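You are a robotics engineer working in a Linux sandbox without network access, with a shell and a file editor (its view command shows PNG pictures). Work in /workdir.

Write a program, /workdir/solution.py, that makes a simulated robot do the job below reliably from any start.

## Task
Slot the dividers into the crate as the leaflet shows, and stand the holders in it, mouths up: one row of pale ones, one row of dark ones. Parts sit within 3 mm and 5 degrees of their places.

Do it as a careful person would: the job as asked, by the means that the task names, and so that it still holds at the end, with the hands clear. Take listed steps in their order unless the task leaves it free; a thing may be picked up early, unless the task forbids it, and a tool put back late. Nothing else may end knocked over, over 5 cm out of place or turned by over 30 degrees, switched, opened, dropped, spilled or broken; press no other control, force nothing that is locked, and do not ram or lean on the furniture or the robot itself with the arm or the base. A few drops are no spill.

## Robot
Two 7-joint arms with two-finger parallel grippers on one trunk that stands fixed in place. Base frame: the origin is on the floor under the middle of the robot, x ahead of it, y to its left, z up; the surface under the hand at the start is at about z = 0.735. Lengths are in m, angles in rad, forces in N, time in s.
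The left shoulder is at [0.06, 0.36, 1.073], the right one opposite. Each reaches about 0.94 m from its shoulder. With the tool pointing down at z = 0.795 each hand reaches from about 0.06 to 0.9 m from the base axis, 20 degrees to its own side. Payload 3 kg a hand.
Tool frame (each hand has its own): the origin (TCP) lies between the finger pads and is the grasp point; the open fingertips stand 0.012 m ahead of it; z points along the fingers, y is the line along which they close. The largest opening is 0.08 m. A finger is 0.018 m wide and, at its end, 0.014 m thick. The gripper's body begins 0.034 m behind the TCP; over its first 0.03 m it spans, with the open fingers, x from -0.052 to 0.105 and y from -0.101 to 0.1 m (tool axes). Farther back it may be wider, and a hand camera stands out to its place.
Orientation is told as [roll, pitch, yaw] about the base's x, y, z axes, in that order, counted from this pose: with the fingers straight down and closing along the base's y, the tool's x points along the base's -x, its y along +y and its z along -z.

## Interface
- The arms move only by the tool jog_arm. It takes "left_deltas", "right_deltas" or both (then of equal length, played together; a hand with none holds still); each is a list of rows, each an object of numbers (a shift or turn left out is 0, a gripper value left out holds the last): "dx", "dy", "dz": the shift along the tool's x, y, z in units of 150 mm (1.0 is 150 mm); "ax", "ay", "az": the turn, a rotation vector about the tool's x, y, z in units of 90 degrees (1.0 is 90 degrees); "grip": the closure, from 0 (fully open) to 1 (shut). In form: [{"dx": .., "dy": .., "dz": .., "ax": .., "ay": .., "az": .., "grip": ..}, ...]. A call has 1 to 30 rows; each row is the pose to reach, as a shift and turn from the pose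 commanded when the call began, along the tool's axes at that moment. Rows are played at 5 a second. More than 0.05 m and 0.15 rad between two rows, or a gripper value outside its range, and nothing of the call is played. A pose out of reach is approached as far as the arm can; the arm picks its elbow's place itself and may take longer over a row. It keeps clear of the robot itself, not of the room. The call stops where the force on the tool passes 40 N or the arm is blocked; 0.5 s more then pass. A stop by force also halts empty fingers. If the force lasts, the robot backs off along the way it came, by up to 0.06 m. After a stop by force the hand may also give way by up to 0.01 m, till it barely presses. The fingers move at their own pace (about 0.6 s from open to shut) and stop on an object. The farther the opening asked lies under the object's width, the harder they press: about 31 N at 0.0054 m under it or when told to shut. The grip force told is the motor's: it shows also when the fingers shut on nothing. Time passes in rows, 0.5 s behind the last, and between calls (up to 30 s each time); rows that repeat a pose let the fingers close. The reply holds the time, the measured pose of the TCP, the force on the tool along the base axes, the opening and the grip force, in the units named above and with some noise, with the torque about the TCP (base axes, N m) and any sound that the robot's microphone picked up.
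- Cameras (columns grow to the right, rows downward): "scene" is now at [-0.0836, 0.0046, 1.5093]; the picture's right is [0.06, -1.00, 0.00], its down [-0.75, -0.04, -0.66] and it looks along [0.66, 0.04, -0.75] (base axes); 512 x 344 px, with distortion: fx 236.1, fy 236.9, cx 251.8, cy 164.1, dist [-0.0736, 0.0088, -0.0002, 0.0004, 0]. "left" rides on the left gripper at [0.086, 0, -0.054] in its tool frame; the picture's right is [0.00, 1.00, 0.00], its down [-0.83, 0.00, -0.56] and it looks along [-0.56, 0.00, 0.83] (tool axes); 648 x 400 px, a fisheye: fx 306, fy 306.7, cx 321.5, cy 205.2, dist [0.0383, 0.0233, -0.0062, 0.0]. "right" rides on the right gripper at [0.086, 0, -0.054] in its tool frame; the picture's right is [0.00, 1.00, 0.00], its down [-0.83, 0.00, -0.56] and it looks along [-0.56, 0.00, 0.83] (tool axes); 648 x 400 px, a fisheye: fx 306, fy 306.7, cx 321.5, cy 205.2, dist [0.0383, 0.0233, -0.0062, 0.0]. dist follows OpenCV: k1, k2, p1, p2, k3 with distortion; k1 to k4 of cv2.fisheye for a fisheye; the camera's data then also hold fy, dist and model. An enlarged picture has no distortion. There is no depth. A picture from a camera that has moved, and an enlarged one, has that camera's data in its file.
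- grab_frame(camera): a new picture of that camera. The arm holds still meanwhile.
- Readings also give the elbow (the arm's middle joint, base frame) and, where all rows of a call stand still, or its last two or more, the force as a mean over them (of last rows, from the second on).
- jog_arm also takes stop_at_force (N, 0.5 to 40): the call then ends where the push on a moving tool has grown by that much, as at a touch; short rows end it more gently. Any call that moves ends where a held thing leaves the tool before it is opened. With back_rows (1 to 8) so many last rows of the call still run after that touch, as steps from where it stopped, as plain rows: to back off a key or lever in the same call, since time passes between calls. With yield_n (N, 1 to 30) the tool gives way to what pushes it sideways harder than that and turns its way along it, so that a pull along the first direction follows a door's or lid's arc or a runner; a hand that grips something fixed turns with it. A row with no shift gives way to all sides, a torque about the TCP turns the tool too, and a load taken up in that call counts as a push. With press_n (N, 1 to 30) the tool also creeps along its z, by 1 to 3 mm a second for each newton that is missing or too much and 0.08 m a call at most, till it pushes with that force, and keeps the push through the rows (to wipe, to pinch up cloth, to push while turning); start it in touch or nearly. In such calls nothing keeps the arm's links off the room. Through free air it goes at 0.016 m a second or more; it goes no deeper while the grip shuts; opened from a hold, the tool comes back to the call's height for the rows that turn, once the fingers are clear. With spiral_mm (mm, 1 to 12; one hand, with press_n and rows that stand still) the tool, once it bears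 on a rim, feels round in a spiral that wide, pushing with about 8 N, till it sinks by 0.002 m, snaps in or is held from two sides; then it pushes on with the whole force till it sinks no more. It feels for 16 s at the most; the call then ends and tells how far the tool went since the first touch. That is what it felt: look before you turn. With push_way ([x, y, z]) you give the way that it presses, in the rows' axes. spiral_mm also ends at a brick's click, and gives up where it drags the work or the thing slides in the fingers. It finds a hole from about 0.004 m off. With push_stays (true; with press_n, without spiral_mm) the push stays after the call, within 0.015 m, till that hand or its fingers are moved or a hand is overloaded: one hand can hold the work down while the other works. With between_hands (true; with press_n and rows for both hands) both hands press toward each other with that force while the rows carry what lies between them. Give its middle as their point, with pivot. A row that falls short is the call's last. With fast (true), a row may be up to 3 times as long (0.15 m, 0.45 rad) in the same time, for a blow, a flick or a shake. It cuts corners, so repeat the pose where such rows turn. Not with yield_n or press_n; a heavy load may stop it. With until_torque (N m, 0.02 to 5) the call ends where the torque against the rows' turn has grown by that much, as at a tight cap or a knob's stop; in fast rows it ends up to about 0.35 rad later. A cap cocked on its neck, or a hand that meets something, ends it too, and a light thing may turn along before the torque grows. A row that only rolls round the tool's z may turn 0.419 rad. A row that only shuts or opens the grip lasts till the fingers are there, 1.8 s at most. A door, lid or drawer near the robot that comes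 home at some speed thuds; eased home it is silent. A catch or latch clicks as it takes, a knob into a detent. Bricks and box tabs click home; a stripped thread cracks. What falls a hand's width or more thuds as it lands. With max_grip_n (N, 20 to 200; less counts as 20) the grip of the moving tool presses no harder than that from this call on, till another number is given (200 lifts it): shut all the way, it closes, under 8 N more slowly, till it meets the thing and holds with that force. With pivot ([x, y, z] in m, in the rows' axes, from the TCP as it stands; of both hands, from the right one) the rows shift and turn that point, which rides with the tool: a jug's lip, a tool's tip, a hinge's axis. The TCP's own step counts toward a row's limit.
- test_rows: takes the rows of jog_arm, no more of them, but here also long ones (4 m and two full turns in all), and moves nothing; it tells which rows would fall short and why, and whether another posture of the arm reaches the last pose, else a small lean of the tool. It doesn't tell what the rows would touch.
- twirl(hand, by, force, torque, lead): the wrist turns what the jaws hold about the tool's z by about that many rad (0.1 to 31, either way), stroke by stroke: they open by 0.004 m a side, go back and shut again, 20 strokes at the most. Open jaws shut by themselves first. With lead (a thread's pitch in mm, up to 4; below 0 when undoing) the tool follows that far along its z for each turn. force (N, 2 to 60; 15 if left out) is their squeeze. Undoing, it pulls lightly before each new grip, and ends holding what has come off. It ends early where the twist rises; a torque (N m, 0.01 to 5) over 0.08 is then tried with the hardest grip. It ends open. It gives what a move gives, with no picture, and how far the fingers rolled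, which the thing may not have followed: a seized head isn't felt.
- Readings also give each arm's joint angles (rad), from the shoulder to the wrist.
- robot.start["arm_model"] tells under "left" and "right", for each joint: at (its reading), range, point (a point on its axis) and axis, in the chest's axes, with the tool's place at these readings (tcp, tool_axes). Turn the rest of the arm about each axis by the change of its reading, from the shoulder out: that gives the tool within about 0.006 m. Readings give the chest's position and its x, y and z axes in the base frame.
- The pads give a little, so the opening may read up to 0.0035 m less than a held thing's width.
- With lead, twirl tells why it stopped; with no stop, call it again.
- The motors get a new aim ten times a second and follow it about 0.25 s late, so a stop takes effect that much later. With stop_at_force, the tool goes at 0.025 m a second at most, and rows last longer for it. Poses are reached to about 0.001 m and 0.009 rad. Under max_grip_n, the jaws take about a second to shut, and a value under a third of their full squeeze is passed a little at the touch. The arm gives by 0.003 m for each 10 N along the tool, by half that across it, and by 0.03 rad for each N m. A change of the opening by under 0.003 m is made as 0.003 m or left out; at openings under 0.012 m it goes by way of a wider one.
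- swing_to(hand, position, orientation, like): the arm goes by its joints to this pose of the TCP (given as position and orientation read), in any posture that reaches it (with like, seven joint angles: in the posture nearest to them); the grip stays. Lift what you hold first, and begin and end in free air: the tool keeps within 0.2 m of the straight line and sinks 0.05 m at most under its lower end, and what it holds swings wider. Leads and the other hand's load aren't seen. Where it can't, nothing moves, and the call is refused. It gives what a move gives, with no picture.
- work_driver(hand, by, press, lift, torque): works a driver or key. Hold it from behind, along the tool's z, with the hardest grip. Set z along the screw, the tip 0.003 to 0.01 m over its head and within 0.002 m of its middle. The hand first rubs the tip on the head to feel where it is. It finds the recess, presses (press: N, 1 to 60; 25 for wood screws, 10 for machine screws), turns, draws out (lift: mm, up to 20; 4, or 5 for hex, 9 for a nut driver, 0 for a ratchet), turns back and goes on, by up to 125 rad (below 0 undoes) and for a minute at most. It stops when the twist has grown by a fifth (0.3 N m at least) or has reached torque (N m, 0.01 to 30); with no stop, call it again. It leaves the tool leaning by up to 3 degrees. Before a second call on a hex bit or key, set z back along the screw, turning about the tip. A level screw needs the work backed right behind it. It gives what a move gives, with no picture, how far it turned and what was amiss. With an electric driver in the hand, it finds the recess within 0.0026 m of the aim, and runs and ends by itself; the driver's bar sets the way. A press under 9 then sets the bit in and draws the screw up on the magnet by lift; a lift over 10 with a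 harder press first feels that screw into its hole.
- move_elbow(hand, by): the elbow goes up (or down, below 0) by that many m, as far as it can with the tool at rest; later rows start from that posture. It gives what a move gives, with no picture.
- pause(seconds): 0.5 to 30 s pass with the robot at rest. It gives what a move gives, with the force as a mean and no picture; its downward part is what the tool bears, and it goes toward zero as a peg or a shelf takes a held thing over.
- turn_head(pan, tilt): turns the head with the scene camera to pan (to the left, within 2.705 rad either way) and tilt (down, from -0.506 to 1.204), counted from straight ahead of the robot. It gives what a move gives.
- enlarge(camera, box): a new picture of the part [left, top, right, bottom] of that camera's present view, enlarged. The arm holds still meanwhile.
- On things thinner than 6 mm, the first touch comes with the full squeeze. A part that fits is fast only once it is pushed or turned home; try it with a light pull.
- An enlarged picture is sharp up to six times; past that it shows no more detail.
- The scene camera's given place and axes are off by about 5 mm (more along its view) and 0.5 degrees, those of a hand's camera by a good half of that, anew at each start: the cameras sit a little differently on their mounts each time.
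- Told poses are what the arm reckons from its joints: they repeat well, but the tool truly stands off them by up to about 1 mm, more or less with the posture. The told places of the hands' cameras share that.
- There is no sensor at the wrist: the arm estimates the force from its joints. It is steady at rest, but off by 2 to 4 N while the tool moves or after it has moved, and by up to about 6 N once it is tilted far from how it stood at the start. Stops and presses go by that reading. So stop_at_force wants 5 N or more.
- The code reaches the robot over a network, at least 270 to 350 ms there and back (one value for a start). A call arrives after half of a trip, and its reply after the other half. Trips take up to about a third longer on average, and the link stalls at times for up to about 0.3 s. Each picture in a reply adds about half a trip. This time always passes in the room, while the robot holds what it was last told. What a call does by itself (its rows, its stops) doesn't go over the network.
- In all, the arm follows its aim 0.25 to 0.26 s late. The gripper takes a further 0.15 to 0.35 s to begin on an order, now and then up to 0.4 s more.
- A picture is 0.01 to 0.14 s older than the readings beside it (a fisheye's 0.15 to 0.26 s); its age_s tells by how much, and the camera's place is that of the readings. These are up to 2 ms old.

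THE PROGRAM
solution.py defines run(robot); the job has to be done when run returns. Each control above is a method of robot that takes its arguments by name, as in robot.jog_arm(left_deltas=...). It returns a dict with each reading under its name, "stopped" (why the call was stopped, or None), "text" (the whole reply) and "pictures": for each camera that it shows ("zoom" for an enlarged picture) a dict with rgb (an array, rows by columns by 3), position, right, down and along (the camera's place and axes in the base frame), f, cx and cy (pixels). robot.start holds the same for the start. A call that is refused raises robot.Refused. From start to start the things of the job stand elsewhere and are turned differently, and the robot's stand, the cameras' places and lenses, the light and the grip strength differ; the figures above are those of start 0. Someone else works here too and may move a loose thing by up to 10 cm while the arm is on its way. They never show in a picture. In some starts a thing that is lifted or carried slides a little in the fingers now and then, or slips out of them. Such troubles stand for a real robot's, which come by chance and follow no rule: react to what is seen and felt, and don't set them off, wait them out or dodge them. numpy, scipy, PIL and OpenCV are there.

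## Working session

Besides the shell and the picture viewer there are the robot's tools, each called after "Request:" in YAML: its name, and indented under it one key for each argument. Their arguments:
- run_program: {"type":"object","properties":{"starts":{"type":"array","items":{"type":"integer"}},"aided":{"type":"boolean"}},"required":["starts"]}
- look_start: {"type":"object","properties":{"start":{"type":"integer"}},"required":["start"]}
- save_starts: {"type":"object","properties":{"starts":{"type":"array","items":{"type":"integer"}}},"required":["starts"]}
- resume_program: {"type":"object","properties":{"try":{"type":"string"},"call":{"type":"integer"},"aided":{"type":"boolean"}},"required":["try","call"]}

Start 0 reads:
clock: 0.0
left_position: [0.587, 0.2664, 1.0678]
left_orientation: [0.0, 0.0, 0.0]
left_ft_force: [0.0, 0.0, 0.0]
left_moment: [0.0, 0.0, 0.0]
left_opening: 0.0799
left_grip_force: 0.0
left_joint angles: [0.134, -0.031, 0.042, 2.115, 0.0, 1.058, 0.176]
left_elbow: [0.1311, 0.3472, 1.3911]
right_position: [0.6145, -0.2224, 1.0133]
right_orientation: [0.0, 0.0, 0.0]
right_ft_force: [0.0, 0.0, 0.0]
right_moment: [0.0, 0.0, 0.0]
right_opening: 0.0799
right_grip_force: 0.1
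right_joint angles: [0.168, 0.129, 0.077, 2.061, -0.012, 0.951, 0.251]
right_elbow: [0.179, -0.3328, 1.376]
chest position: [0.0, 0.0002, 1.0731]
chest axes: [[1.0, 0.0004, 0.0], [-0.0004, 1.0, 0.0], [0.0, 0.0, 1.0]]
head pan, tilt: [0.058, 0.85]
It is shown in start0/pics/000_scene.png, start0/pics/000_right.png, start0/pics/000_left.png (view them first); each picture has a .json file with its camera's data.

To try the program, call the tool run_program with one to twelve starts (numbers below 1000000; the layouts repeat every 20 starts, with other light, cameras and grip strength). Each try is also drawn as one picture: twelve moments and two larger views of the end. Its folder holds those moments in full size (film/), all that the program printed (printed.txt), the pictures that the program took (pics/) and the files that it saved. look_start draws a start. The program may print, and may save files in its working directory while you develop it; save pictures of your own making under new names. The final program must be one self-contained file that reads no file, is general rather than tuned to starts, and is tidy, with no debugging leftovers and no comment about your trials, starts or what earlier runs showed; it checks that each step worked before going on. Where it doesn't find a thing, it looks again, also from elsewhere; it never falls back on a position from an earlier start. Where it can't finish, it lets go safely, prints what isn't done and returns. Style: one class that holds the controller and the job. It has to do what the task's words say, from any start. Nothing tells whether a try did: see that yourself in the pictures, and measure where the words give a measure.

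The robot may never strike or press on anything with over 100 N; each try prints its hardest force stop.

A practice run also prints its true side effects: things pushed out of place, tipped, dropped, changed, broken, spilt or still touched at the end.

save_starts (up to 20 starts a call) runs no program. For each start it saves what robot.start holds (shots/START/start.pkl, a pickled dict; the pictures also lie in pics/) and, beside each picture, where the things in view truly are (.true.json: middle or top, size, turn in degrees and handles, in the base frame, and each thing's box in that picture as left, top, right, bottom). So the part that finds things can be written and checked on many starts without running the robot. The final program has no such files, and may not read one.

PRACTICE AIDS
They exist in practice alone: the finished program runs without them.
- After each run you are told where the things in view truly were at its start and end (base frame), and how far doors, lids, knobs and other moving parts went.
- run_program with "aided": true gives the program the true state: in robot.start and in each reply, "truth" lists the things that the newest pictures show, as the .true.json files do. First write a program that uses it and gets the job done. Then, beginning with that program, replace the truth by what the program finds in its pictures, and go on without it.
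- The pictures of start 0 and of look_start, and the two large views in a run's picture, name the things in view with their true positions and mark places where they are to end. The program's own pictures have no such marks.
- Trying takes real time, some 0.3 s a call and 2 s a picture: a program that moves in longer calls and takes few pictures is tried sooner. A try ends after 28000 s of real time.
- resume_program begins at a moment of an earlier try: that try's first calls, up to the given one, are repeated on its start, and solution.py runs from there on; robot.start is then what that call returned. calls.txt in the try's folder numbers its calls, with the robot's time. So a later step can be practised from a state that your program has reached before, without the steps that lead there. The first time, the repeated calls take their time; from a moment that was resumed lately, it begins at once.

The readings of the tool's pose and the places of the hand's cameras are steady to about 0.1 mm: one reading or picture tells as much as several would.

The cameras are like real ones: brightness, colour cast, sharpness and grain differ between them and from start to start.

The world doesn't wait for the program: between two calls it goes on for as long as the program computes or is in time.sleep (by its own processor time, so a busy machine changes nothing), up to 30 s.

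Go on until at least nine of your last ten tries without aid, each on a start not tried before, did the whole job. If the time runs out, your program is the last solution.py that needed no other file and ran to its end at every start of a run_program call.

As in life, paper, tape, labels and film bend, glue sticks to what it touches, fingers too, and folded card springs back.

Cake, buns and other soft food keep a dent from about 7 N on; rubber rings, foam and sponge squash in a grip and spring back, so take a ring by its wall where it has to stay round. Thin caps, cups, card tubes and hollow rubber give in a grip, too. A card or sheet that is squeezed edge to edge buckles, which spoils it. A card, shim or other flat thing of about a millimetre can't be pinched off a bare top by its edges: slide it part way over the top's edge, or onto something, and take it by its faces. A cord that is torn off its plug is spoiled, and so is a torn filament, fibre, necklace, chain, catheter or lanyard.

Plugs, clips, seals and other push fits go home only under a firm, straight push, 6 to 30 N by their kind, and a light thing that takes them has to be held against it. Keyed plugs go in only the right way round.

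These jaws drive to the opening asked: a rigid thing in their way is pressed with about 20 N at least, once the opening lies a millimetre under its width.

```bash
cd /workdir; ls -laR . | head -50; for f in start0/pics/*.json; do echo $f; cat $f; echo; done; nproc; free -g; python3 -c "import numpy, scipy, cv2, PIL; print(numpy.__version__, scipy.__version__, cv2.__version__, PIL.__version__)"; python3 --version; pip list 2>/dev/null
```

```text
.:
total 16
drwxr-xr-x  4 agent agent 4096 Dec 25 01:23 .
drwxr-xr-x 22 root  root  4096 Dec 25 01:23 ..
drwxr-xr-x  2 agent agent 4096 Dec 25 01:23 pics
drwxr-xr-x  3 agent agent 4096 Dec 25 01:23 start0

./pics:
total 8
drwxr-xr-x 2 agent agent 4096 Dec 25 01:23 .
drwxr-xr-x 4 agent agent 4096 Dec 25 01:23 ..

./start0:
total 12
drwxr-xr-x 3 agent agent 4096 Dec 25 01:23 .
drwxr-xr-x 4 agent agent 4096 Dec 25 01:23 ..
drwxr-xr-x 2 agent agent 4096 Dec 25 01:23 pics

./start0/pics:
total 1064
drwxr-xr-x 2 agent agent   4096 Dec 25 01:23 .
drwxr-xr-x 3 agent agent   4096 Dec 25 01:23 ..
-rw-r--r-- 1 agent agent    265 Jan  1  1970 000_left.json
-rw-r--r-- 1 agent agent 380368 Jan  1  1970 000_left.png
-rw-r--r-- 1 agent agent    268 Jan  1  1970 000_right.json
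-rw-r--r-- 1 agent agent 378980 Jan  1  1970 000_right.png
-rw-r--r-- 1 agent agent    277 Jan  1  1970 000_scene.json
-rw-r--r-- 1 agent agent 305314 Jan  1  1970 000_scene.png
start0/pics/000_left.json
{"position": [0.5009, 0.2662, 1.1221], "right": [-0.0015, 1.0, 0.0005], "down": [0.828, 0.001, 0.5608], "along": [0.5608, 0.0013, -0.828], "f": 306.0, "cx": 321.5, "cy": 205.2, "fy": 306.7, "dist": [0.0383, 0.0233, -0.0062, 0.0], "model": "fisheye", "age_s": 0.203}
start0/pics/000_right.json
{"position": [0.5285, -0.2219, 1.0679], "right": [-0.0015, 1.0, 0.0004], "down": [0.8276, 0.001, 0.5614], "along": [0.5614, 0.0011, -0.8276], "f": 306.0, "cx": 321.5, "cy": 205.2, "fy": 306.7, "dist": [0.0383, 0.0233, -0.0062, 0.0], "model": "fisheye", "age_s": 0.226}
start0/pics/000_scene.json
{"position": [-0.0836, 0.0046, 1.5093], "right": [0.0575, -0.9983, 0.0], "down": [-0.7496, -0.0432, -0.6605], "along": [0.6594, 0.038, -0.7508], "f": 236.1, "cx": 251.8, "cy": 164.1, "fy": 236.9, "dist": [-0.0736, 0.0088, -0.0002, 0.0004, 0], "model": "radial", "age_s": 0.024}
2
               total        used        free      shared  buff/cache   available
Mem:               3           0           3           0           0           3
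Swap:              0           0           0
2.3.5 1.16.1 4.12.0 12.3.0
Python 3.13.15
```

View /workdir/start0/pics/000_scene.png

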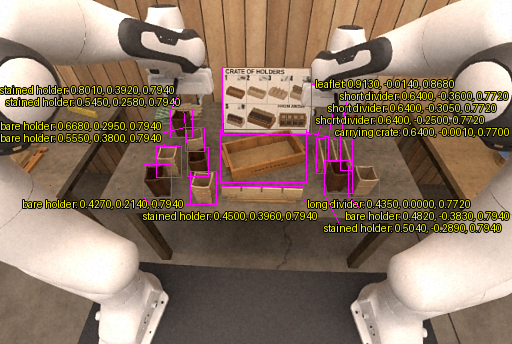

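View /workdir/start0/pics/000_right.png

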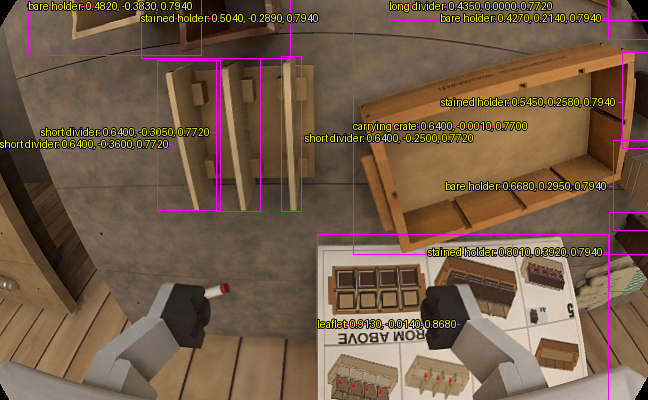

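View /workdir/start0/pics/000_left.png

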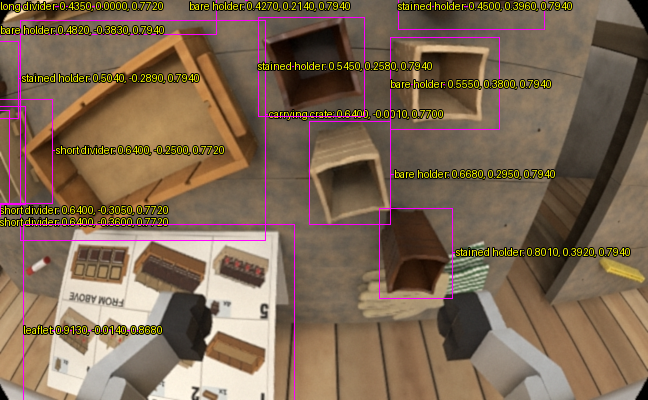

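Request:
save_starts:
  starts: [0,1,2,3,4,5,6,7,8,9,10,11,12,13,14,15,16,17,18,19]

```text
shots/0: start.pkl, pics/000_scene.true.json, pics/000_right.true.json, pics/000_left.true.json
shots/1: start.pkl, pics/000_scene.true.json, pics/000_right.true.json, pics/000_left.true.json
shots/2: start.pkl, pics/000_scene.true.json, pics/000_right.true.json, pics/000_left.true.json
shots/3: start.pkl, pics/000_scene.true.json, pics/000_right.true.json, pics/000_left.true.json
shots/4: start.pkl, pics/000_scene.true.json, pics/000_right.true.json, pics/000_left.true.json
shots/5: start.pkl, pics/000_scene.true.json, pics/000_right.true.json, pics/000_left.true.json
shots/6: start.pkl, pics/000_scene.true.json, pics/000_right.true.json, pics/000_left.true.json
shots/7: start.pkl, pics/000_scene.true.json, pics/000_right.true.json, pics/000_left.true.json
shots/8: start.pkl, pics/000_scene.true.json, pics/000_right.true.json, pics/000_left.true.json
shots/9: start.pkl, pics/000_scene.true.json, pics/000_right.true.json, pics/000_left.true.json
shots/10: start.pkl, pics/000_scene.true.json, pics/000_right.true.json, pics/000_left.true.json
shots/11: start.pkl, pics/000_scene.true.json, pics/000_right.true.json, pics/000_left.true.json
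shots/12: start.pkl, pics/000_scene.true.json, pics/000_right.true.json, pics/000_left.true.json
shots/13: start.pkl, pics/000_scene.true.json, pics/000_right.true.json, pics/000_left.true.json
shots/14: start.pkl, pics/000_scene.true.json, pics/000_right.true.json, pics/000_left.true.json
shots/15: start.pkl, pics/000_scene.true.json, pics/000_right.true.json, pics/000_left.true.json
shots/16: start.pkl, pics/000_scene.true.json, pics/000_right.true.json, pics/000_left.true.json
shots/17: start.pkl, pics/000_scene.true.json, pics/000_right.true.json, pics/000_left.true.json
shots/18: start.pkl, pics/000_scene.true.json, pics/000_right.true.json, pics/000_left.true.json
shots/19: start.pkl, pics/000_scene.true.json, pics/000_right.true.json, pics/000_left.true.json
```

Request:
look_start:
  start: 1

```text
clock: 0.0
left_position: [0.4782, 0.3701, 1.1021]
left_orientation: [0.0, -0.004, 0.002]
left_ft_force: [0.0, 0.0, 0.0]
left_moment: [0.0, 0.0, 0.0]
left_opening: 0.0799
left_grip_force: 0.1
left_joint angles: [0.009, -0.421, -0.03, 2.424, -0.012, 1.134, -0.012]
left_elbow: [0.0061, 0.3629, 1.3951]
right_position: [0.601, -0.0177, 1.096]
right_orientation: [0.0, 0.0, 0.0]
right_ft_force: [0.0, 0.0, 0.0]
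right_moment: [0.0, 0.0, 0.0]
right_opening: 0.0799
right_grip_force: 0.0
right_joint angles: [0.487, 0.269, 0.089, 1.651, -0.024, 1.223, 0.579]
right_elbow: [0.201, -0.2769, 1.356]
chest position: [0.0, -0.0002, 1.0729]
chest axes: [[1.0, 0.0, 0.0], [0.0, 1.0, 0.0], [0.0, 0.0, 1.0]]
head pan, tilt: [0.192, 0.881]
pictures: runs/002_start1/pics/000_scene.png, runs/002_start1/pics/000_right.png, runs/002_start1/pics/000_left.png
```

```bash
cd /workdir; find . -type f | head -40; for c in scene right left; do cat shots/0/pics/000_$c.true.json; echo; done; python3 -c "
import pickle
s=pickle.load(open('shots/0/start.pkl','rb'))
for k,v in s.items():
    if k=='pictures':
        for c,p in v.items():
            print(c,{a:(b if a!='rgb' else (b.shape,b.dtype)) for a,b in p.items()})
    else: print(k,repr(v))
"
```

```text
./shots/3/start.pkl
./shots/3/pics/000_scene.png
./shots/3/pics/000_left.json
./shots/3/pics/000_left.png
./shots/3/pics/000_scene.json
./shots/3/pics/000_scene.true.json
./shots/3/pics/000_right.true.json
./shots/3/pics/000_right.png
./shots/3/pics/000_left.true.json
./shots/3/pics/000_right.json
./shots/8/start.pkl
./shots/8/pics/000_scene.png
./shots/8/pics/000_left.json
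./shots/8/pics/000_left.png
./shots/8/pics/000_scene.json
./shots/8/pics/000_scene.true.json
./shots/8/pics/000_right.true.json
./shots/8/pics/000_right.png
./shots/8/pics/000_left.true.json
./shots/8/pics/000_right.json
./shots/5/start.pkl
./shots/5/pics/000_scene.png
./shots/5/pics/000_left.json
./shots/5/pics/000_left.png
./shots/5/pics/000_scene.json
./shots/5/pics/000_scene.true.json
./shots/5/pics/000_right.true.json
./shots/5/pics/000_right.png
./shots/5/pics/000_left.true.json
./shots/5/pics/000_right.json
./shots/17/start.pkl
./shots/17/pics/000_scene.png
./shots/17/pics/000_left.json
./shots/17/pics/000_left.png
./shots/17/pics/000_scene.json
./shots/17/pics/000_scene.true.json
./shots/17/pics/000_right.true.json
./shots/17/pics/000_right.png
./shots/17/pics/000_left.true.json
./shots/17/pics/000_right.json
{"time_s": 0.0, "things": [{"name": "carrying crate", "centre": [0.64, -0.001, 0.77], "size": [0.35, 0.17, 0.07], "yaw": 111.0, "tilt": 0, "foot_top_z": [0.735, 0.805], "box": [220, 129, 306, 182]}, {"name": "long divider", "centre": [0.435, 0.0, 0.772], "size": [0.305, 0.006, 0.058], "yaw": -90.0, "tilt": 0, "foot_top_z": [0.743, 0.801], "box": [221, 186, 303, 199]}, {"name": "short divider", "centre": [0.64, -0.25, 0.772], "size": [0.153, 0.006, 0.058], "yaw": 0.0, "tilt": 0, "foot_top_z": [0.743, 0.801], "box": [316, 138, 325, 173]}, {"name": "short divider", "centre": [0.64, -0.305, 0.772], "size": [0.153, 0.006, 0.058], "yaw": 0.0, "tilt": 0, "foot_top_z": [0.743, 0.801], "box": [328, 139, 337, 161]}, {"name": "short divider", "centre": [0.64, -0.36, 0.772], "size": [0.153, 0.006, 0.058], "yaw": 0.0, "tilt": 0, "foot_top_z": [0.743, 0.801], "box": [340, 139, 352, 170]}, {"name": "bare holder", "centre": [0.427, 0.214, 0.794], "size": [0.07, 0.07, 0.118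], "yaw": 177.0, "tilt": 0, "foot_top_z": [0.735, 0.853], "box": [190, 171, 216, 204]}, {"name": "bare holder", "centre": [0.555, 0.38, 0.794], "size": [0.07, 0.07, 0.118], "yaw": -85.0, "tilt": 0, "foot_top_z": [0.735, 0.853], "box": [156, 146, 181, 177]}, {"name": "bare holder", "centre": [0.668, 0.295, 0.794], "size": [0.07, 0.07, 0.118], "yaw": -74.0, "tilt": 0, "foot_top_z": [0.735, 0.853], "box": [185, 127, 204, 151]}, {"name": "bare holder", "centre": [0.482, -0.383, 0.794], "size": [0.07, 0.07, 0.118], "yaw": 92.0, "tilt": 0, "foot_top_z": [0.735, 0.853], "box": [348, 165, 379, 197]}, {"name": "stained holder", "centre": [0.45, 0.396, 0.794], "size": [0.07, 0.07, 0.118], "yaw": -168.0, "tilt": 0, "foot_top_z": [0.735, 0.853], "box": [143, 164, 171, 197]}, {"name": "stained holder", "centre": [0.545, 0.258, 0.794], "size": [0.07, 0.07, 0.118], "yaw": 15.0, "tilt": 0, "foot_top_z": [0.735, 0.853], "box": [187, 147, 208, 176]}, {"name": "stained holder", "centre": [0.801, 0.392, 0.794], "size": [0.07, 0.07, 0.118], "yaw": -6.0, "tilt": 0, "foot_top_z": [0.735, 0.853], "box": [170, 109, 192, 137]}, {"name": "stained holder", "centre": [0.504, -0.289, 0.794], "size": [0.07, 0.07, 0.118], "yaw": -84.0, "tilt": 0, "foot_top_z": [0.735, 0.853], "box": [324, 160, 352, 193]}, {"name": "leaflet", "centre": [0.913, -0.014, 0.868], "size": [0.42, 0.193, 0.265], "yaw": -89.0, "tilt": 0, "foot_top_z": [0.735, 1.0], "box": [222, 67, 311, 134]}]}
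{"time_s": 0.0, "things": [{"name": "carrying crate", "centre": [0.64, -0.001, 0.77], "size": [0.35, 0.17, 0.07], "yaw": 111.0, "tilt": 0, "foot_top_z": [0.735, 0.805], "box": [353, -7, 652, 254]}, {"name": "long divider", "centre": [0.435, 0.0, 0.772], "size": [0.305, 0.006, 0.058], "yaw": -90.0, "tilt": 0, "foot_top_z": [0.743, 0.801], "box": [389, -91, 666, 20]}, {"name": "short divider", "centre": [0.64, -0.25, 0.772], "size": [0.153, 0.006, 0.058], "yaw": 0.0, "tilt": 0, "foot_top_z": [0.743, 0.801], "box": [281, 56, 301, 211]}, {"name": "short divider", "centre": [0.64, -0.305, 0.772], "size": [0.153, 0.006, 0.058], "yaw": 0.0, "tilt": 0, "foot_top_z": [0.743, 0.801], "box": [216, 58, 260, 211]}, {"name": "short divider", "centre": [0.64, -0.36, 0.772], "size": [0.153, 0.006, 0.058], "yaw": 0.0, "tilt": 0, "foot_top_z": [0.743, 0.801], "box": [157, 60, 220, 210]}, {"name": "bare holder", "centre": [0.427, 0.214, 0.794], "size": [0.07, 0.07, 0.118], "yaw": 177.0, "tilt": 0, "foot_top_z": [0.735, 0.853], "box": [608, -47, 672, 39]}, {"name": "bare holder", "centre": [0.555, 0.38, 0.794], "size": [0.07, 0.07, 0.118], "yaw": -85.0, "tilt": 0, "foot_top_z": [0.735, 0.853]}, {"name": "bare holder", "centre": [0.668, 0.295, 0.794], "size": [0.07, 0.07, 0.118], "yaw": -74.0, "tilt": 0, "foot_top_z": [0.735, 0.853], "box": [613, 140, 694, 230]}, {"name": "bare holder", "centre": [0.482, -0.383, 0.794], "size": [0.07, 0.07, 0.118], "yaw": 92.0, "tilt": 0, "foot_top_z": [0.735, 0.853], "box": [28, -90, 201, 55]}, {"name": "stained holder", "centre": [0.45, 0.396, 0.794], "size": [0.07, 0.07, 0.118], "yaw": -168.0, "tilt": 0, "foot_top_z": [0.735, 0.853]}, {"name": "stained holder", "centre": [0.545, 0.258, 0.794], "size": [0.07, 0.07, 0.118], "yaw": 15.0, "tilt": 0, "foot_top_z":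 [0.735, 0.853], "box": [622, 52, 692, 148]}, {"name": "stained holder", "centre": [0.801, 0.392, 0.794], "size": [0.07, 0.07, 0.118], "yaw": -6.0, "tilt": 0, "foot_top_z": [0.735, 0.853], "box": [609, 212, 688, 291]}, {"name": "stained holder", "centre": [0.504, -0.289, 0.794], "size": [0.07, 0.07, 0.118], "yaw": -84.0, "tilt": 0, "foot_top_z": [0.735, 0.853], "box": [141, -71, 290, 58]}, {"name": "leaflet", "centre": [0.913, -0.014, 0.868], "size": [0.42, 0.193, 0.265], "yaw": -89.0, "tilt": 0, "foot_top_z": [0.735, 1.0], "box": [317, 234, 608, 417]}]}
{"time_s": 0.0, "things": [{"name": "carrying crate", "centre": [0.64, -0.001, 0.77], "size": [0.35, 0.17, 0.07], "yaw": 111.0, "tilt": 0, "foot_top_z": [0.735, 0.805], "box": [20, 20, 265, 240]}, {"name": "long divider", "centre": [0.435, 0.0, 0.772], "size": [0.305, 0.006, 0.058], "yaw": -90.0, "tilt": 0, "foot_top_z": [0.743, 0.801], "box": [-7, -48, 216, 34]}, {"name": "short divider", "centre": [0.64, -0.25, 0.772], "size": [0.153, 0.006, 0.058], "yaw": 0.0, "tilt": 0, "foot_top_z": [0.743, 0.801], "box": [-19, 99, 52, 203]}, {"name": "short divider", "centre": [0.64, -0.305, 0.772], "size": [0.153, 0.006, 0.058], "yaw": 0.0, "tilt": 0, "foot_top_z": [0.743, 0.801], "box": [-35, 106, 25, 204]}, {"name": "short divider", "centre": [0.64, -0.36, 0.772], "size": [0.153, 0.006, 0.058], "yaw": 0.0, "tilt": 0, "foot_top_z": [0.743, 0.801], "box": [-48, 110, 9, 204]}, {"name": "bare holder", "centre": [0.427, 0.214, 0.794], "size": [0.07, 0.07, 0.118], "yaw": 177.0, "tilt": 0, "foot_top_z": [0.735, 0.853], "box": [189, -120, 306, -11]}, {"name": "bare holder", "centre": [0.555, 0.38, 0.794], "size": [0.07, 0.07, 0.118], "yaw": -85.0, "tilt": 0, "foot_top_z": [0.735, 0.853], "box": [390, 37, 499, 129]}, {"name": "bare holder",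 "centre": [0.668, 0.295, 0.794], "size": [0.07, 0.07, 0.118], "yaw": -74.0, "tilt": 0, "foot_top_z": [0.735, 0.853], "box": [309, 121, 390, 224]}, {"name": "bare holder", "centre": [0.482, -0.383, 0.794], "size": [0.07, 0.07, 0.118], "yaw": 92.0, "tilt": 0, "foot_top_z": [0.735, 0.853], "box": [-35, 57, -31, 64]}, {"name": "stained holder", "centre": [0.45, 0.396, 0.794], "size": [0.07, 0.07, 0.118], "yaw": -168.0, "tilt": 0, "foot_top_z": [0.735, 0.853], "box": [398, -96, 544, 29]}, {"name": "stained holder", "centre": [0.545, 0.258, 0.794], "size": [0.07, 0.07, 0.118], "yaw": 15.0, "tilt": 0, "foot_top_z": [0.735, 0.853], "box": [258, 17, 364, 116]}, {"name": "stained holder", "centre": [0.801, 0.392, 0.794], "size": [0.07, 0.07, 0.118], "yaw": -6.0, "tilt": 0, "foot_top_z": [0.735, 0.853], "box": [379, 208, 452, 298]}, {"name": "stained holder", "centre": [0.504, -0.289, 0.794], "size": [0.07, 0.07, 0.118], "yaw": -84.0, "tilt": 0, "foot_top_z": [0.735, 0.853], "box": [-45, 41, 18, 118]}, {"name": "leaflet", "centre": [0.913, -0.014, 0.868], "size": [0.42, 0.193, 0.265], "yaw": -89.0, "tilt": 0, "foot_top_z": [0.735, 1.0], "box": [23, 224, 294, 433]}]}
stopped None
text 'clock: 0.0\nleft_position: [0.587, 0.2664, 1.0678]\nleft_orientation: [0.0, 0.0, 0.0]\nleft_ft_force: [0.0, 0.0, 0.0]\nleft_moment: [0.0, 0.0, 0.0]\nleft_opening: 0.0799\nleft_grip_force: 0.0\nleft_joint angles: [0.134, -0.031, 0.042, 2.115, 0.0, 1.058, 0.176]\nleft_elbow: [0.1311, 0.3472, 1.3911]\nright_position: [0.6145, -0.2224, 1.0133]\nright_orientation: [0.0, 0.0, 0.0]\nright_ft_force: [0.0, 0.0, 0.0]\nright_moment: [0.0, 0.0, 0.0]\nright_opening: 0.0799\nright_grip_force: 0.1\nright_joint angles: [0.168, 0.129, 0.077, 2.061, -0.012, 0.951, 0.251]\nright_elbow: [0.179, -0.3328, 1.376]\nchest position: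 [0.0, 0.0002, 1.0731]\nchest axes: [[1.0, 0.0004, 0.0], [-0.0004, 1.0, 0.0], [0.0, 0.0, 1.0]]\nhead pan, tilt: [0.058, 0.85]'
clock 0.0
left_position [0.587, 0.2664, 1.0678]
left_orientation [0.0, 0.0, 0.0]
left_ft_force [0.0, 0.0, 0.0]
left_moment [0.0, 0.0, 0.0]
left_opening 0.0799
left_grip_force 0.0
left_joint angles [0.134, -0.031, 0.042, 2.115, 0.0, 1.058, 0.176]
left_elbow [0.1311, 0.3472, 1.3911]
right_position [0.6145, -0.2224, 1.0133]
right_orientation [0.0, 0.0, 0.0]
right_ft_force [0.0, 0.0, 0.0]
right_moment [0.0, 0.0, 0.0]
right_opening 0.0799
right_grip_force 0.1
right_joint angles [0.168, 0.129, 0.077, 2.061, -0.012, 0.951, 0.251]
right_elbow [0.179, -0.3328, 1.376]
chest position [0.0, 0.0002, 1.0731]
chest axes [[1.0, 0.0004, 0.0], [-0.0004, 1.0, 0.0], [0.0, 0.0, 1.0]]
head pan, tilt [0.058, 0.85]
scene {'position': array([-0.0836,  0.0046,  1.5093]), 'right': array([ 0.0575, -0.9983,  0.    ]), 'down': array([-0.7496, -0.0432, -0.6605]), 'along': array([ 0.6594,  0.038 , -0.7508]), 'f': 236.1, 'cx': 251.8, 'cy': 164.1, 'fy': 236.9, 'dist': array([-0.0736,  0.0088, -0.0002,  0.0004,  0.    ]), 'model': 'radial', 'age_s': 0.024, 'rgb': ((344, 512, 3), dtype('uint8'))}
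right {'position': array([ 0.5285, -0.2219,  1.0679]), 'right': array([-1.5e-03,  1.0e+00,  4.0e-04]), 'down': array([0.8276, 0.001 , 0.5614]), 'along': array([ 0.5614,  0.0011, -0.8276]), 'f': 306.0, 'cx': 321.5, 'cy': 205.2, 'fy': 306.7, 'dist': array([ 0.0383,  0.0233, -0.0062,  0.    ]), 'model': 'fisheye', 'age_s': 0.226, 'rgb': ((400, 648, 3), dtype('uint8'))}
left {'position': array([0.5009, 0.2662, 1.1221]), 'right': array([-1.5e-03,  1.0e+00,  5.0e-04]), 'down': array([0.828 , 0.001 , 0.5608]), 'along': array([ 0.5608,  0.0013, -0.828 ]), 'f': 306.0, 'cx': 321.5, 'cy': 205.2, 'fy': 306.7, 'dist': array([ 0.0383,  0.0233, -0.0062,  0.    ]), 'model': 'fisheye', 'age_s': 0.203, 'rgb': ((400, 648, 3), dtype('uint8'))}
arm_model {'left': {'at': [0.13387, -0.03176, 0.04241, 2.11551, 0.0007, 1.05749, 0.17593], 'range': [[-2.86234, 2.86234], [-1.72788, 1.72788], [-2.86234, 2.86234], [0.10472, 3.03687], [-2.86234, 2.86234], [-0.57596, 3.12414], [-3.64774, 2.07694]], 'point': [[0.06, 0.36, 0.0], [0.06, 0.36, 0.0], [0.0501, 0.3613, 0.3158], [0.1313, 0.3469, 0.3185], [0.5005, 0.2813, 0.2018], [0.5005, 0.2813, 0.2018], [0.5872, 0.266, 0.0948]], 'axis': [[0.0, 0.0, -1.0], [0.1334, 0.9911, 0.0], [0.0314, -0.0042, -0.9995], [0.1752, 0.9845, 0.0013], [-0.8578, 0.152, 0.4909], [0.1749, 0.9846, 0.0007], [-0.0002, -0.0006, 1.0]], 'slides': [False, False, False, False, False, False, False], 'tcp': [0.5872, 0.2661, -0.0052], 'tool_axes': [[-1.0, -0.0002, -0.0002], [-0.0002, 1.0, 0.0007], [0.0002, 0.0006, -1.0]]}, 'right': {'at': [0.16755, 0.12863, 0.07767, 2.06141, -0.01222, 0.95103, 0.2515], 'range': [[-2.86234, 2.86234], [-1.72788, 1.72788], [-2.86234, 2.86234], [0.10472, 3.03687], [-2.86234, 2.86234], [-0.57596, 3.12414], [-3.64774, 2.07694]], 'point': [[0.06, -0.36, 0.0], [0.06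, -0.36, 0.0], [0.1, -0.3532, 0.3134], [0.1793, -0.3333, 0.3028], [0.5289, -0.2445, 0.1473], [0.5289, -0.2445, 0.1473], [0.6142, -0.2226, 0.0404]], 'axis': [[0.0, 0.0, 1.0], [-0.1667, 0.986, 0.0], [0.1265, 0.0214, 0.9917], [-0.2421, 0.9702, 0.01], [0.7889, 0.2028, -0.5801], [-0.249, 0.9685, 0.0], [0.0008, 0.0002, -1.0]], 'slides': [False, False, False, False, False, False, False], 'tcp': [0.6143, -0.2226, -0.0596], 'tool_axes': [[-1.0, -0.0002, -0.0008], [-0.0002, 1.0, 0.0002], [0.0008, 0.0002, -1.0]]}}
```

```bash
cd /workdir; python3 -c "
import json,pickle
for s in range(20):
    st=pickle.load(open(f'shots/{s}/start.pkl','rb'))
    print('---',s, st['left_position'],st['right_position'],st['head pan, tilt'],st['chest position'])
    seen=[]
    for c in ['scene','left','right']:
        for t in json.load(open(f'shots/{s}/pics/000_{c}.true.json'))['things']:
            k=(t['name'],tuple(t['centre']))
            if k in seen: continue
            seen.append(k)
            print(' ',t['name'][:14].ljust(14),t['centre'],t['size'],t['yaw'],t['tilt'],t['foot_top_z'], c if c!='scene' else '')
" | head -150
mkdir -p tmp; python3 -c "
from PIL import Image
import numpy as np,pickle
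for g in range(2):
  W=Image.new('RGB',(3*600,4*330))
  for i in range(10):
    s=g*10+i
    a=pickle.load(open(f'shots/{s}/start.pkl','rb'))['pictures']['scene']['rgb']
    W.paste(Image.fromarray(a).crop((106,55,406,220)).resize((600,330),Image.LANCZOS),((i%3)*600,(i//3)*330))
  W.save(f'tmp/m{g}.png')
"
```

```text
--- 0 [0.587, 0.2664, 1.0678] [0.6145, -0.2224, 1.0133] [0.058, 0.85] [0.0, 0.0002, 1.0731]
  carrying crate [0.64, -0.001, 0.77] [0.35, 0.17, 0.07] 111.0 0 [0.735, 0.805] 
  long divider   [0.435, 0.0, 0.772] [0.305, 0.006, 0.058] -90.0 0 [0.743, 0.801] 
  short divider  [0.64, -0.25, 0.772] [0.153, 0.006, 0.058] 0.0 0 [0.743, 0.801] 
  short divider  [0.64, -0.305, 0.772] [0.153, 0.006, 0.058] 0.0 0 [0.743, 0.801] 
  short divider  [0.64, -0.36, 0.772] [0.153, 0.006, 0.058] 0.0 0 [0.743, 0.801] 
  bare holder    [0.427, 0.214, 0.794] [0.07, 0.07, 0.118] 177.0 0 [0.735, 0.853] 
  bare holder    [0.555, 0.38, 0.794] [0.07, 0.07, 0.118] -85.0 0 [0.735, 0.853] 
  bare holder    [0.668, 0.295, 0.794] [0.07, 0.07, 0.118] -74.0 0 [0.735, 0.853] 
  bare holder    [0.482, -0.383, 0.794] [0.07, 0.07, 0.118] 92.0 0 [0.735, 0.853] 
  stained holder [0.45, 0.396, 0.794] [0.07, 0.07, 0.118] -168.0 0 [0.735, 0.853] 
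  stained holder [0.545, 0.258, 0.794] [0.07, 0.07, 0.118] 15.0 0 [0.735, 0.853] 
  stained holder [0.801, 0.392, 0.794] [0.07, 0.07, 0.118] -6.0 0 [0.735, 0.853] 
  stained holder [0.504, -0.289, 0.794] [0.07, 0.07, 0.118] -84.0 0 [0.735, 0.853] 
  leaflet        [0.913, -0.014, 0.868] [0.42, 0.193, 0.265] -89.0 0 [0.735, 1.0] 
--- 1 [0.4782, 0.3701, 1.1021] [0.601, -0.0177, 1.096] [0.192, 0.881] [0.0, -0.0002, 1.0729]
  carrying crate [0.534, 0.105, 0.77] [0.35, 0.17, 0.07] -78.0 0 [0.735, 0.805] 
  long divider   [0.385, 0.1, 0.772] [0.305, 0.006, 0.058] -90.0 0 [0.743, 0.801] 
  short divider  [0.59, -0.15, 0.772] [0.153, 0.006, 0.058] 0.0 0 [0.743, 0.801] 
  short divider  [0.59, -0.205, 0.772] [0.153, 0.006, 0.058] 0.0 0 [0.743, 0.801] 
  short divider  [0.59, -0.26, 0.772] [0.153, 0.006, 0.058] 0.0 0 [0.743, 0.801] 
  bare holder    [0.382, 0.415, 0.794] [0.07, 0.07, 0.118] -55.0 0 [0.735, 0.853] 
  bare holder    [0.591, 0.5, 0.794] [0.07, 0.07, 0.118] -144.0 0 [0.735, 0.853] 
  bare holder    [0.684, 0.37, 0.794] [0.07, 0.07, 0.118] -87.0 0 [0.735, 0.853] 
  bare holder    [0.643, -0.358, 0.794] [0.07, 0.07, 0.118] 32.0 0 [0.735, 0.853] 
  stained holder [0.387, 0.573, 0.794] [0.07, 0.07, 0.118] 71.0 0 [0.735, 0.853] 
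  stained holder [0.558, 0.39, 0.794] [0.07, 0.07, 0.118] -71.0 0 [0.735, 0.853] 
  stained holder [0.714, 0.473, 0.794] [0.07, 0.07, 0.118] 28.0 0 [0.735, 0.853] 
  stained holder [0.385, -0.22, 0.794] [0.07, 0.07, 0.118] -137.0 0 [0.735, 0.853] 
  leaflet        [0.857, 0.082, 0.868] [0.42, 0.193, 0.265] -106.0 0 [0.735, 1.0] 
--- 2 [0.6038, 0.3272, 1.026] [0.6066, -0.1777, 1.0404] [0.045, 0.883] [-0.0002, -0.0002, 1.0731]
  carrying crate [0.537, -0.025, 0.77] [0.35, 0.17, 0.07] -97.0 0 [0.735, 0.805] 
  long divider   [0.385, 0.0, 0.772] [0.305, 0.006, 0.058] -90.0 0 [0.743, 0.801] 
  short divider  [0.59, -0.25, 0.772] [0.153, 0.006, 0.058] 0.0 0 [0.743, 0.801] 
  short divider  [0.59, -0.305, 0.772] [0.153, 0.006, 0.058] 0.0 0 [0.743, 0.801] 
  short divider  [0.59, -0.36, 0.772] [0.153, 0.006, 0.058] 0.0 0 [0.743, 0.801] 
  bare holder    [0.4, 0.257, 0.794] [0.07, 0.07, 0.118] 28.0 0 [0.735, 0.853] 
  bare holder    [0.504, 0.405, 0.794] [0.07, 0.07, 0.118] -14.0 0 [0.735, 0.853] 
  bare holder    [0.621, 0.355, 0.794] [0.07, 0.07, 0.118] -107.0 0 [0.735, 0.853] 
  bare holder    [0.436, -0.394, 0.794] [0.07, 0.07, 0.118] 26.0 0 [0.735, 0.853] 
  stained holder [0.393, 0.376, 0.794] [0.07, 0.07, 0.118] 15.0 0 [0.735, 0.853] 
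  stained holder [0.611, 0.224, 0.794] [0.07, 0.07, 0.118] -60.0 0 [0.735, 0.853] 
  stained holder [0.726, 0.391, 0.794] [0.07, 0.07, 0.118] -22.0 0 [0.735, 0.853] 
  stained holder [0.427, -0.279, 0.794] [0.07, 0.07, 0.118] -14.0 0 [0.735, 0.853] 
  leaflet        [0.79, 0.033, 0.868] [0.42, 0.193, 0.265] -92.0 0 [0.735, 1.0] 
  work gloves    [0.903, 0.448, 0.748] [0.27, 0.161, 0.026] -78.0 0 [0.735, 0.761] 
--- 3 [0.4695, 0.4134, 1.0639] [0.4802, -0.0703, 1.0263] [0.176, 0.846] [-0.0001, 0.0001, 1.073]
  carrying crate [0.646, 0.077, 0.77] [0.35, 0.17, 0.07] -78.0 0 [0.735, 0.805] 
  long divider   [0.435, 0.1, 0.772] [0.305, 0.006, 0.058] -90.0 0 [0.743, 0.801] 
  short divider  [0.64, -0.15, 0.772] [0.153, 0.006, 0.058] 0.0 0 [0.743, 0.801] 
  short divider  [0.64, -0.205, 0.772] [0.153, 0.006, 0.058] 0.0 0 [0.743, 0.801] 
  short divider  [0.64, -0.26, 0.772] [0.153, 0.006, 0.058] 0.0 0 [0.743, 0.801] 
  bare holder    [0.568, 0.329, 0.794] [0.07, 0.07, 0.118] -168.0 0 [0.735, 0.853] 
  bare holder    [0.589, 0.484, 0.794] [0.07, 0.07, 0.118] 74.0 0 [0.735, 0.853] 
  bare holder    [0.67, 0.333, 0.794] [0.07, 0.07, 0.118] 12.0 0 [0.735, 0.853] 
  bare holder    [0.459, -0.345, 0.794] [0.07, 0.07, 0.118] -157.0 0 [0.735, 0.853] 
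  stained holder [0.455, 0.581, 0.794] [0.07, 0.07, 0.118] -78.0 0 [0.735, 0.853] 
  stained holder [0.435, 0.43, 0.794] [0.07, 0.07, 0.118] -32.0 0 [0.735, 0.853] 
  stained holder [0.724, 0.499, 0.794] [0.07, 0.07, 0.118] 163.0 0 [0.735, 0.853] 
  stained holder [0.456, -0.157, 0.794] [0.07, 0.07, 0.118] 95.0 0 [0.735, 0.853] 
--- 4 [0.5192, 0.3926, 1.0055] [0.5341, -0.0047, 1.0923] [0.234, 0.88] [-0.0001, 0.0, 1.073]
  carrying crate [0.601, 0.077, 0.77] [0.35, 0.17, 0.07] -75.0 0 [0.735, 0.805] 
  long divider   [0.385, 0.1, 0.772] [0.305, 0.006, 0.058] -90.0 0 [0.743, 0.801] 
  short divider  [0.59, -0.15, 0.772] [0.153, 0.006, 0.058] 0.0 0 [0.743, 0.801] 
  short divider  [0.59, -0.205, 0.772] [0.153, 0.006, 0.058] 0.0 0 [0.743, 0.801] 
  short divider  [0.59, -0.26, 0.772] [0.153, 0.006, 0.058] 0.0 0 [0.743, 0.801] 
  bare holder    [0.429, 0.374, 0.794] [0.07, 0.07, 0.118] -12.0 0 [0.735, 0.853] 
  bare holder    [0.568, 0.56, 0.794] [0.07, 0.07, 0.118] -97.0 0 [0.735, 0.853] 
  bare holder    [0.736, 0.359, 0.794] [0.07, 0.07, 0.118] -71.0 0 [0.735, 0.853] 
  bare holder    [0.428, -0.227, 0.794] [0.07, 0.07, 0.118] -14.0 0 [0.735, 0.853] 
  stained holder [0.453, 0.566, 0.794] [0.07, 0.07, 0.118] 108.0 0 [0.735, 0.853] 
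  stained holder [0.628, 0.341, 0.794] [0.07, 0.07, 0.118] -165.0 0 [0.735, 0.853] 
  stained holder [0.731, 0.476, 0.794] [0.07, 0.07, 0.118] 34.0 0 [0.735, 0.853] 
  stained holder [0.404, -0.111, 0.794] [0.07, 0.07, 0.118] -2.0 0 [0.735, 0.853] 
  leaflet        [0.872, 0.007, 0.868] [0.42, 0.193, 0.265] -93.0 0 [0.735, 1.0] 
--- 5 [0.5658, 0.136, 1.077] [0.4628, -0.2931, 1.0083] [-0.122, 0.925] [0.0, -0.0001, 1.0731]
  carrying crate [0.525, -0.098, 0.77] [0.35, 0.17, 0.07] -91.0 0 [0.735, 0.805] 
  long divider   [0.335, -0.1, 0.772] [0.305, 0.006, 0.058] -90.0 0 [0.743, 0.801] 
  short divider  [0.54, -0.35, 0.772] [0.153, 0.006, 0.058] 0.0 0 [0.743, 0.801] 
  short divider  [0.54, -0.405, 0.772] [0.153, 0.006, 0.058] 0.0 0 [0.743, 0.801] 
  short divider  [0.54, -0.46, 0.772] [0.153, 0.006, 0.058] 0.0 0 [0.743, 0.801] 
  bare holder    [0.364, 0.204, 0.794] [0.07, 0.07, 0.118] 99.0 0 [0.735, 0.853] 
  bare holder    [0.554, 0.256, 0.794] [0.07, 0.07, 0.118] 66.0 0 [0.735, 0.853] 
  bare holder    [0.579, 0.141, 0.794] [0.07, 0.07, 0.118] -172.0 0 [0.735, 0.853] 
  bare holder    [0.421, -0.541, 0.794] [0.07, 0.07, 0.118] -168.0 0 [0.735, 0.853] 
  stained holder [0.357, 0.361, 0.794] [0.07, 0.07, 0.118] -78.0 0 [0.735, 0.853] 
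  stained holder [0.466, 0.138, 0.794] [0.07, 0.07, 0.118] -80.0 0 [0.735, 0.853] 
  stained holder [0.693, 0.283, 0.794] [0.07, 0.07, 0.118] -65.0 0 [0.735, 0.853] 
  stained holder [0.374, -0.356, 0.794] [0.07, 0.07, 0.118] 99.0 0 [0.735, 0.853] 
  leaflet        [0.821, -0.065, 0.868] [0.42, 0.193, 0.265] -83.0 0 [0.735, 1.0] 
--- 6 [0.5376, 0.4145, 1.0768] [0.5528, -0.1469, 1.0501] [0.134, 0.887] [-0.0, 0.0, 1.0731]
  carrying crate [0.49, 0.068, 0.77] [0.35, 0.17, 0.07] -80.0 0 [0.735, 0.805] 
  long divider   [0.335, 0.1, 0.772] [0.305, 0.006, 0.058] -90.0 0 [0.743, 0.801] 
  short divider  [0.54, -0.15, 0.772] [0.153, 0.006, 0.058] 0.0 0 [0.743, 0.801] 
  short divider  [0.54, -0.205, 0.772] [0.153, 0.006, 0.058] 0.0 0 [0.743, 0.801] 
  short divider  [0.54, -0.26, 0.772] [0.153, 0.006, 0.058] 0.0 0 [0.743, 0.801] 
  bare holder    [0.765, 0.326, 0.794] [0.07, 0.07, 0.118] -126.0 0 [0.735, 0.853] 
  bare holder    [0.577, 0.448, 0.794] [0.07, 0.07, 0.118] -85.0 0 [0.735, 0.853] 
  bare holder    [0.538, 0.321, 0.794] [0.07, 0.07, 0.118] -40.0 0 [0.735, 0.853] 
  bare holder    [0.394, -0.254, 0.794] [0.07, 0.07, 0.118] -25.0 0 [0.735, 0.853] 
  stained holder [0.347, 0.482, 0.794] [0.07, 0.07, 0.118] -15.0 0 [0.735, 0.853] 
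  stained holder [0.405, 0.351, 0.794] [0.07, 0.07, 0.118] -104.0 0 [0.735, 0.853] 
  stained holder [0.585, 0.588, 0.794] [0.07, 0.07, 0.118] -34.0 0 [0.735, 0.853] 
  stained holder [0.699, -0.322, 0.794] [0.07, 0.07, 0.118] -55.0 0 [0.735, 0.853] 
  leaflet        [0.798, 0.038, 0.868] [0.42, 0.193, 0.265] -85.0 0 [0.735, 1.0] 
--- 7 [0.5043, 0.3991, 1.0404] [0.4831, -0.0455, 1.0047] [0.18, 0.848] [-0.0002, 0.0, 1.0728]
  carrying crate [0.601, 0.068, 0.77] [0.35, 0.17, 0.07] -82.0 0 [0.735, 0.805] 
  long divider   [0.435, 0.1, 0.772] [0.305, 0.006, 0.058] -90.0 0 [0.743, 0.801] 
  short divider  [0.64, -0.15, 0.772] [0.153, 0.006, 0.058] 0.0 0 [0.743, 0.801] 
  short divider  [0.64, -0.205, 0.772] [0.153, 0.006, 0.058] 0.0 0 [0.743, 0.801] 
  short divider  [0.64, -0.26, 0.772] [0.153, 0.006, 0.058] 0.0 0 [0.743, 0.801] 
  bare holder    [0.495, 0.345, 0.794] [0.07, 0.07, 0.118] -31.0 0 [0.735, 0.853] 
  bare holder    [0.645, 0.584, 0.794] [0.07, 0.07, 0.118] 121.0 0 [0.735, 0.853] 
  bare holder    [0.619, 0.322, 0.794] [0.07, 0.07, 0.118] -89.0 0 [0.735, 0.853] 
  bare holder    [0.6, -0.34, 0.794] [0.07, 0.07, 0.118] 160.0 0 [0.735, 0.853] 
  stained holder [0.5, 0.558, 0.794] [0.07, 0.07, 0.118] -66.0 0 [0.735, 0.853] 
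  stained holder [0.479, 0.455, 0.794] [0.07, 0.07, 0.118] -1.0 0 [0.735, 0.853] 
  stained holder [0.782, 0.524, 0.794] [0.07, 0.07, 0.118] -7.0 0 [0.735, 0.853] 
  stained holder [0.496, -0.174, 0.794] [0.07, 0.07, 0.118] -8.0 0 [0.735, 0.853] 
  leaflet        [0.866, 0.091, 0.868] [0.42, 0.193, 0.265] -87.0 0 [0.735, 1.0] 
--- 8 [0.5803, 0.256, 1.1012] [0.519, -0.1306, 1.0694] [0.072, 0.812] [0.0, -0.0002, 1.0732]
  carrying crate [0.615, -0.005, 0.77] [0.35, 0.17, 0.07] -98.0 0 [0.735, 0.805] 
  long divider   [0.435, 0.0, 0.772] [0.305, 0.006, 0.058] -90.0 0 [0.743, 0.801] 
  short divider  [0.64, -0.25, 0.772] [0.153, 0.006, 0.058] 0.0 0 [0.743, 0.801] 
  short divider  [0.64, -0.305, 0.772] [0.153, 0.006, 0.058] 0.0 0 [0.743, 0.801] 
  short divider  [0.64, -0.36, 0.772] [0.153, 0.006, 0.058] 0.0 0 [0.743, 0.801] 
  bare holder    [0.578, 0.28, 0.794] [0.07, 0.07, 0.118] 70.0 0 [0.735, 0.853] 
  bare holder    [0.567, 0.465, 0.794] [0.07, 0.07, 0.118] 82.0 0 [0.735, 0.853] 
  bare holder    [0.681, 0.302, 0.794] [0.07, 0.07, 0.118] -101.0 0 [0.735, 0.853] 
  bare holder    [0.497, -0.327, 0.794] [0.07, 0.07, 0.118] -82.0 0 [0.735, 0.853] 
  stained holder [0.444, 0.495, 0.794] [0.07, 0.07, 0.118] -92.0 0 [0.735, 0.853] 
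  stained holder [0.798, 0.357, 0.794] [0.07, 0.07, 0.118] 84.0 0 [0.735, 0.853] 
  stained holder [0.714, 0.465, 0.794] [0.07, 0.07, 0.118] 100.0 0 [0.735, 0.853] 
  stained holder [0.683, -0.445, 0.794] [0.07, 0.07, 0.118] -106.0 0 [0.735, 0.853] 
--- 9 [0.4796, 0.2481, 1.0709] [0.5373, -0.2611, 0.9928] [-0.017, 0.937] [-0.0002, -0.0002, 1.073]
  carrying crate [0.457, 0.002, 0.77] [0.35, 0.17, 0.07] -87.0 0 [0.735, 0.805] 
  long divider   [0.285, 0.0, 0.772] [0.305, 0.006, 0.058] -90.0 0 [0.743, 0.801] 
  short divider  [0.49, -0.25, 0.772] [0.153, 0.006, 0.058] 0.0 0 [0.743, 0.801] 
  short divider  [0.49, -0.305, 0.772] [0.153, 0.006, 0.058] 0.0 0 [0.743, 0.801] 
  short divider  [0.49, -0.36, 0.772] [0.153, 0.006, 0.058] 0.0 0 [0.743, 0.801] 
  bare holder    [0.411, 0.492, 0.794] [0.07, 0.07, 0.118] -66.0 0 [0.735, 0.853] 
  bare holder    [0.305, 0.243, 0.794] [0.07, 0.07, 0.118] -1.0 0 [0.735, 0.853] 
  bare holder    [0.625, 0.201, 0.794] [0.07, 0.07, 0.118] -92.0 0 [0.735, 0.853] 
  bare holder    [0.402, -0.451, 0.794] [0.07, 0.07, 0.118] 22.0 0 [0.735, 0.853] 
  stained holder [0.344, 0.369, 0.794] [0.07, 0.07, 0.118] -60.0 0 [0.735, 0.853] 
  stained holder [0.505, 0.26, 0.794] [0.07, 0.07, 0.118] -54.0 0 [0.735, 0.853] 
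  stained holder [0.608, 0.42, 0.794] [0.07, 0.07, 0.118] -29.0 0 [0.735, 0.853] 
  stained holder [0.326, -0.273, 0.794] [0.07, 0.07, 0.118] -35.0 0 [0.735, 0.853] 
  leaflet        [0.74, -0.091, 0.868] [0.42, 0.193, 0.265] -82.0 0 [0.735, 1.0] 
  marker pen     [0.79, -0.44, 0.744] [0.135, 0.02, 0.018] -65.0 0 [0.735, 0.753] Traceback (most recent call last):
  File "<string>", line 12, in <module>
    print(' ',t['name'][:14].ljust(14),t['centre'],t['size'],t['yaw'],t['tilt'],t['foot_top_z'], c if c!='scene' else '')
    ~~~~~^^^^^^^^^^^^^^^^^^^^^^^^^^^^^^^^^^^^^^^^^^^^^^^^^^^^^^^^^^^^^^^^^^^^^^^^^^^^^^^^^^^^^^^^^^^^^^^^^^^^^^^^^^^^^^^^
BrokenPipeError: [Errno 32] Broken pipe
```

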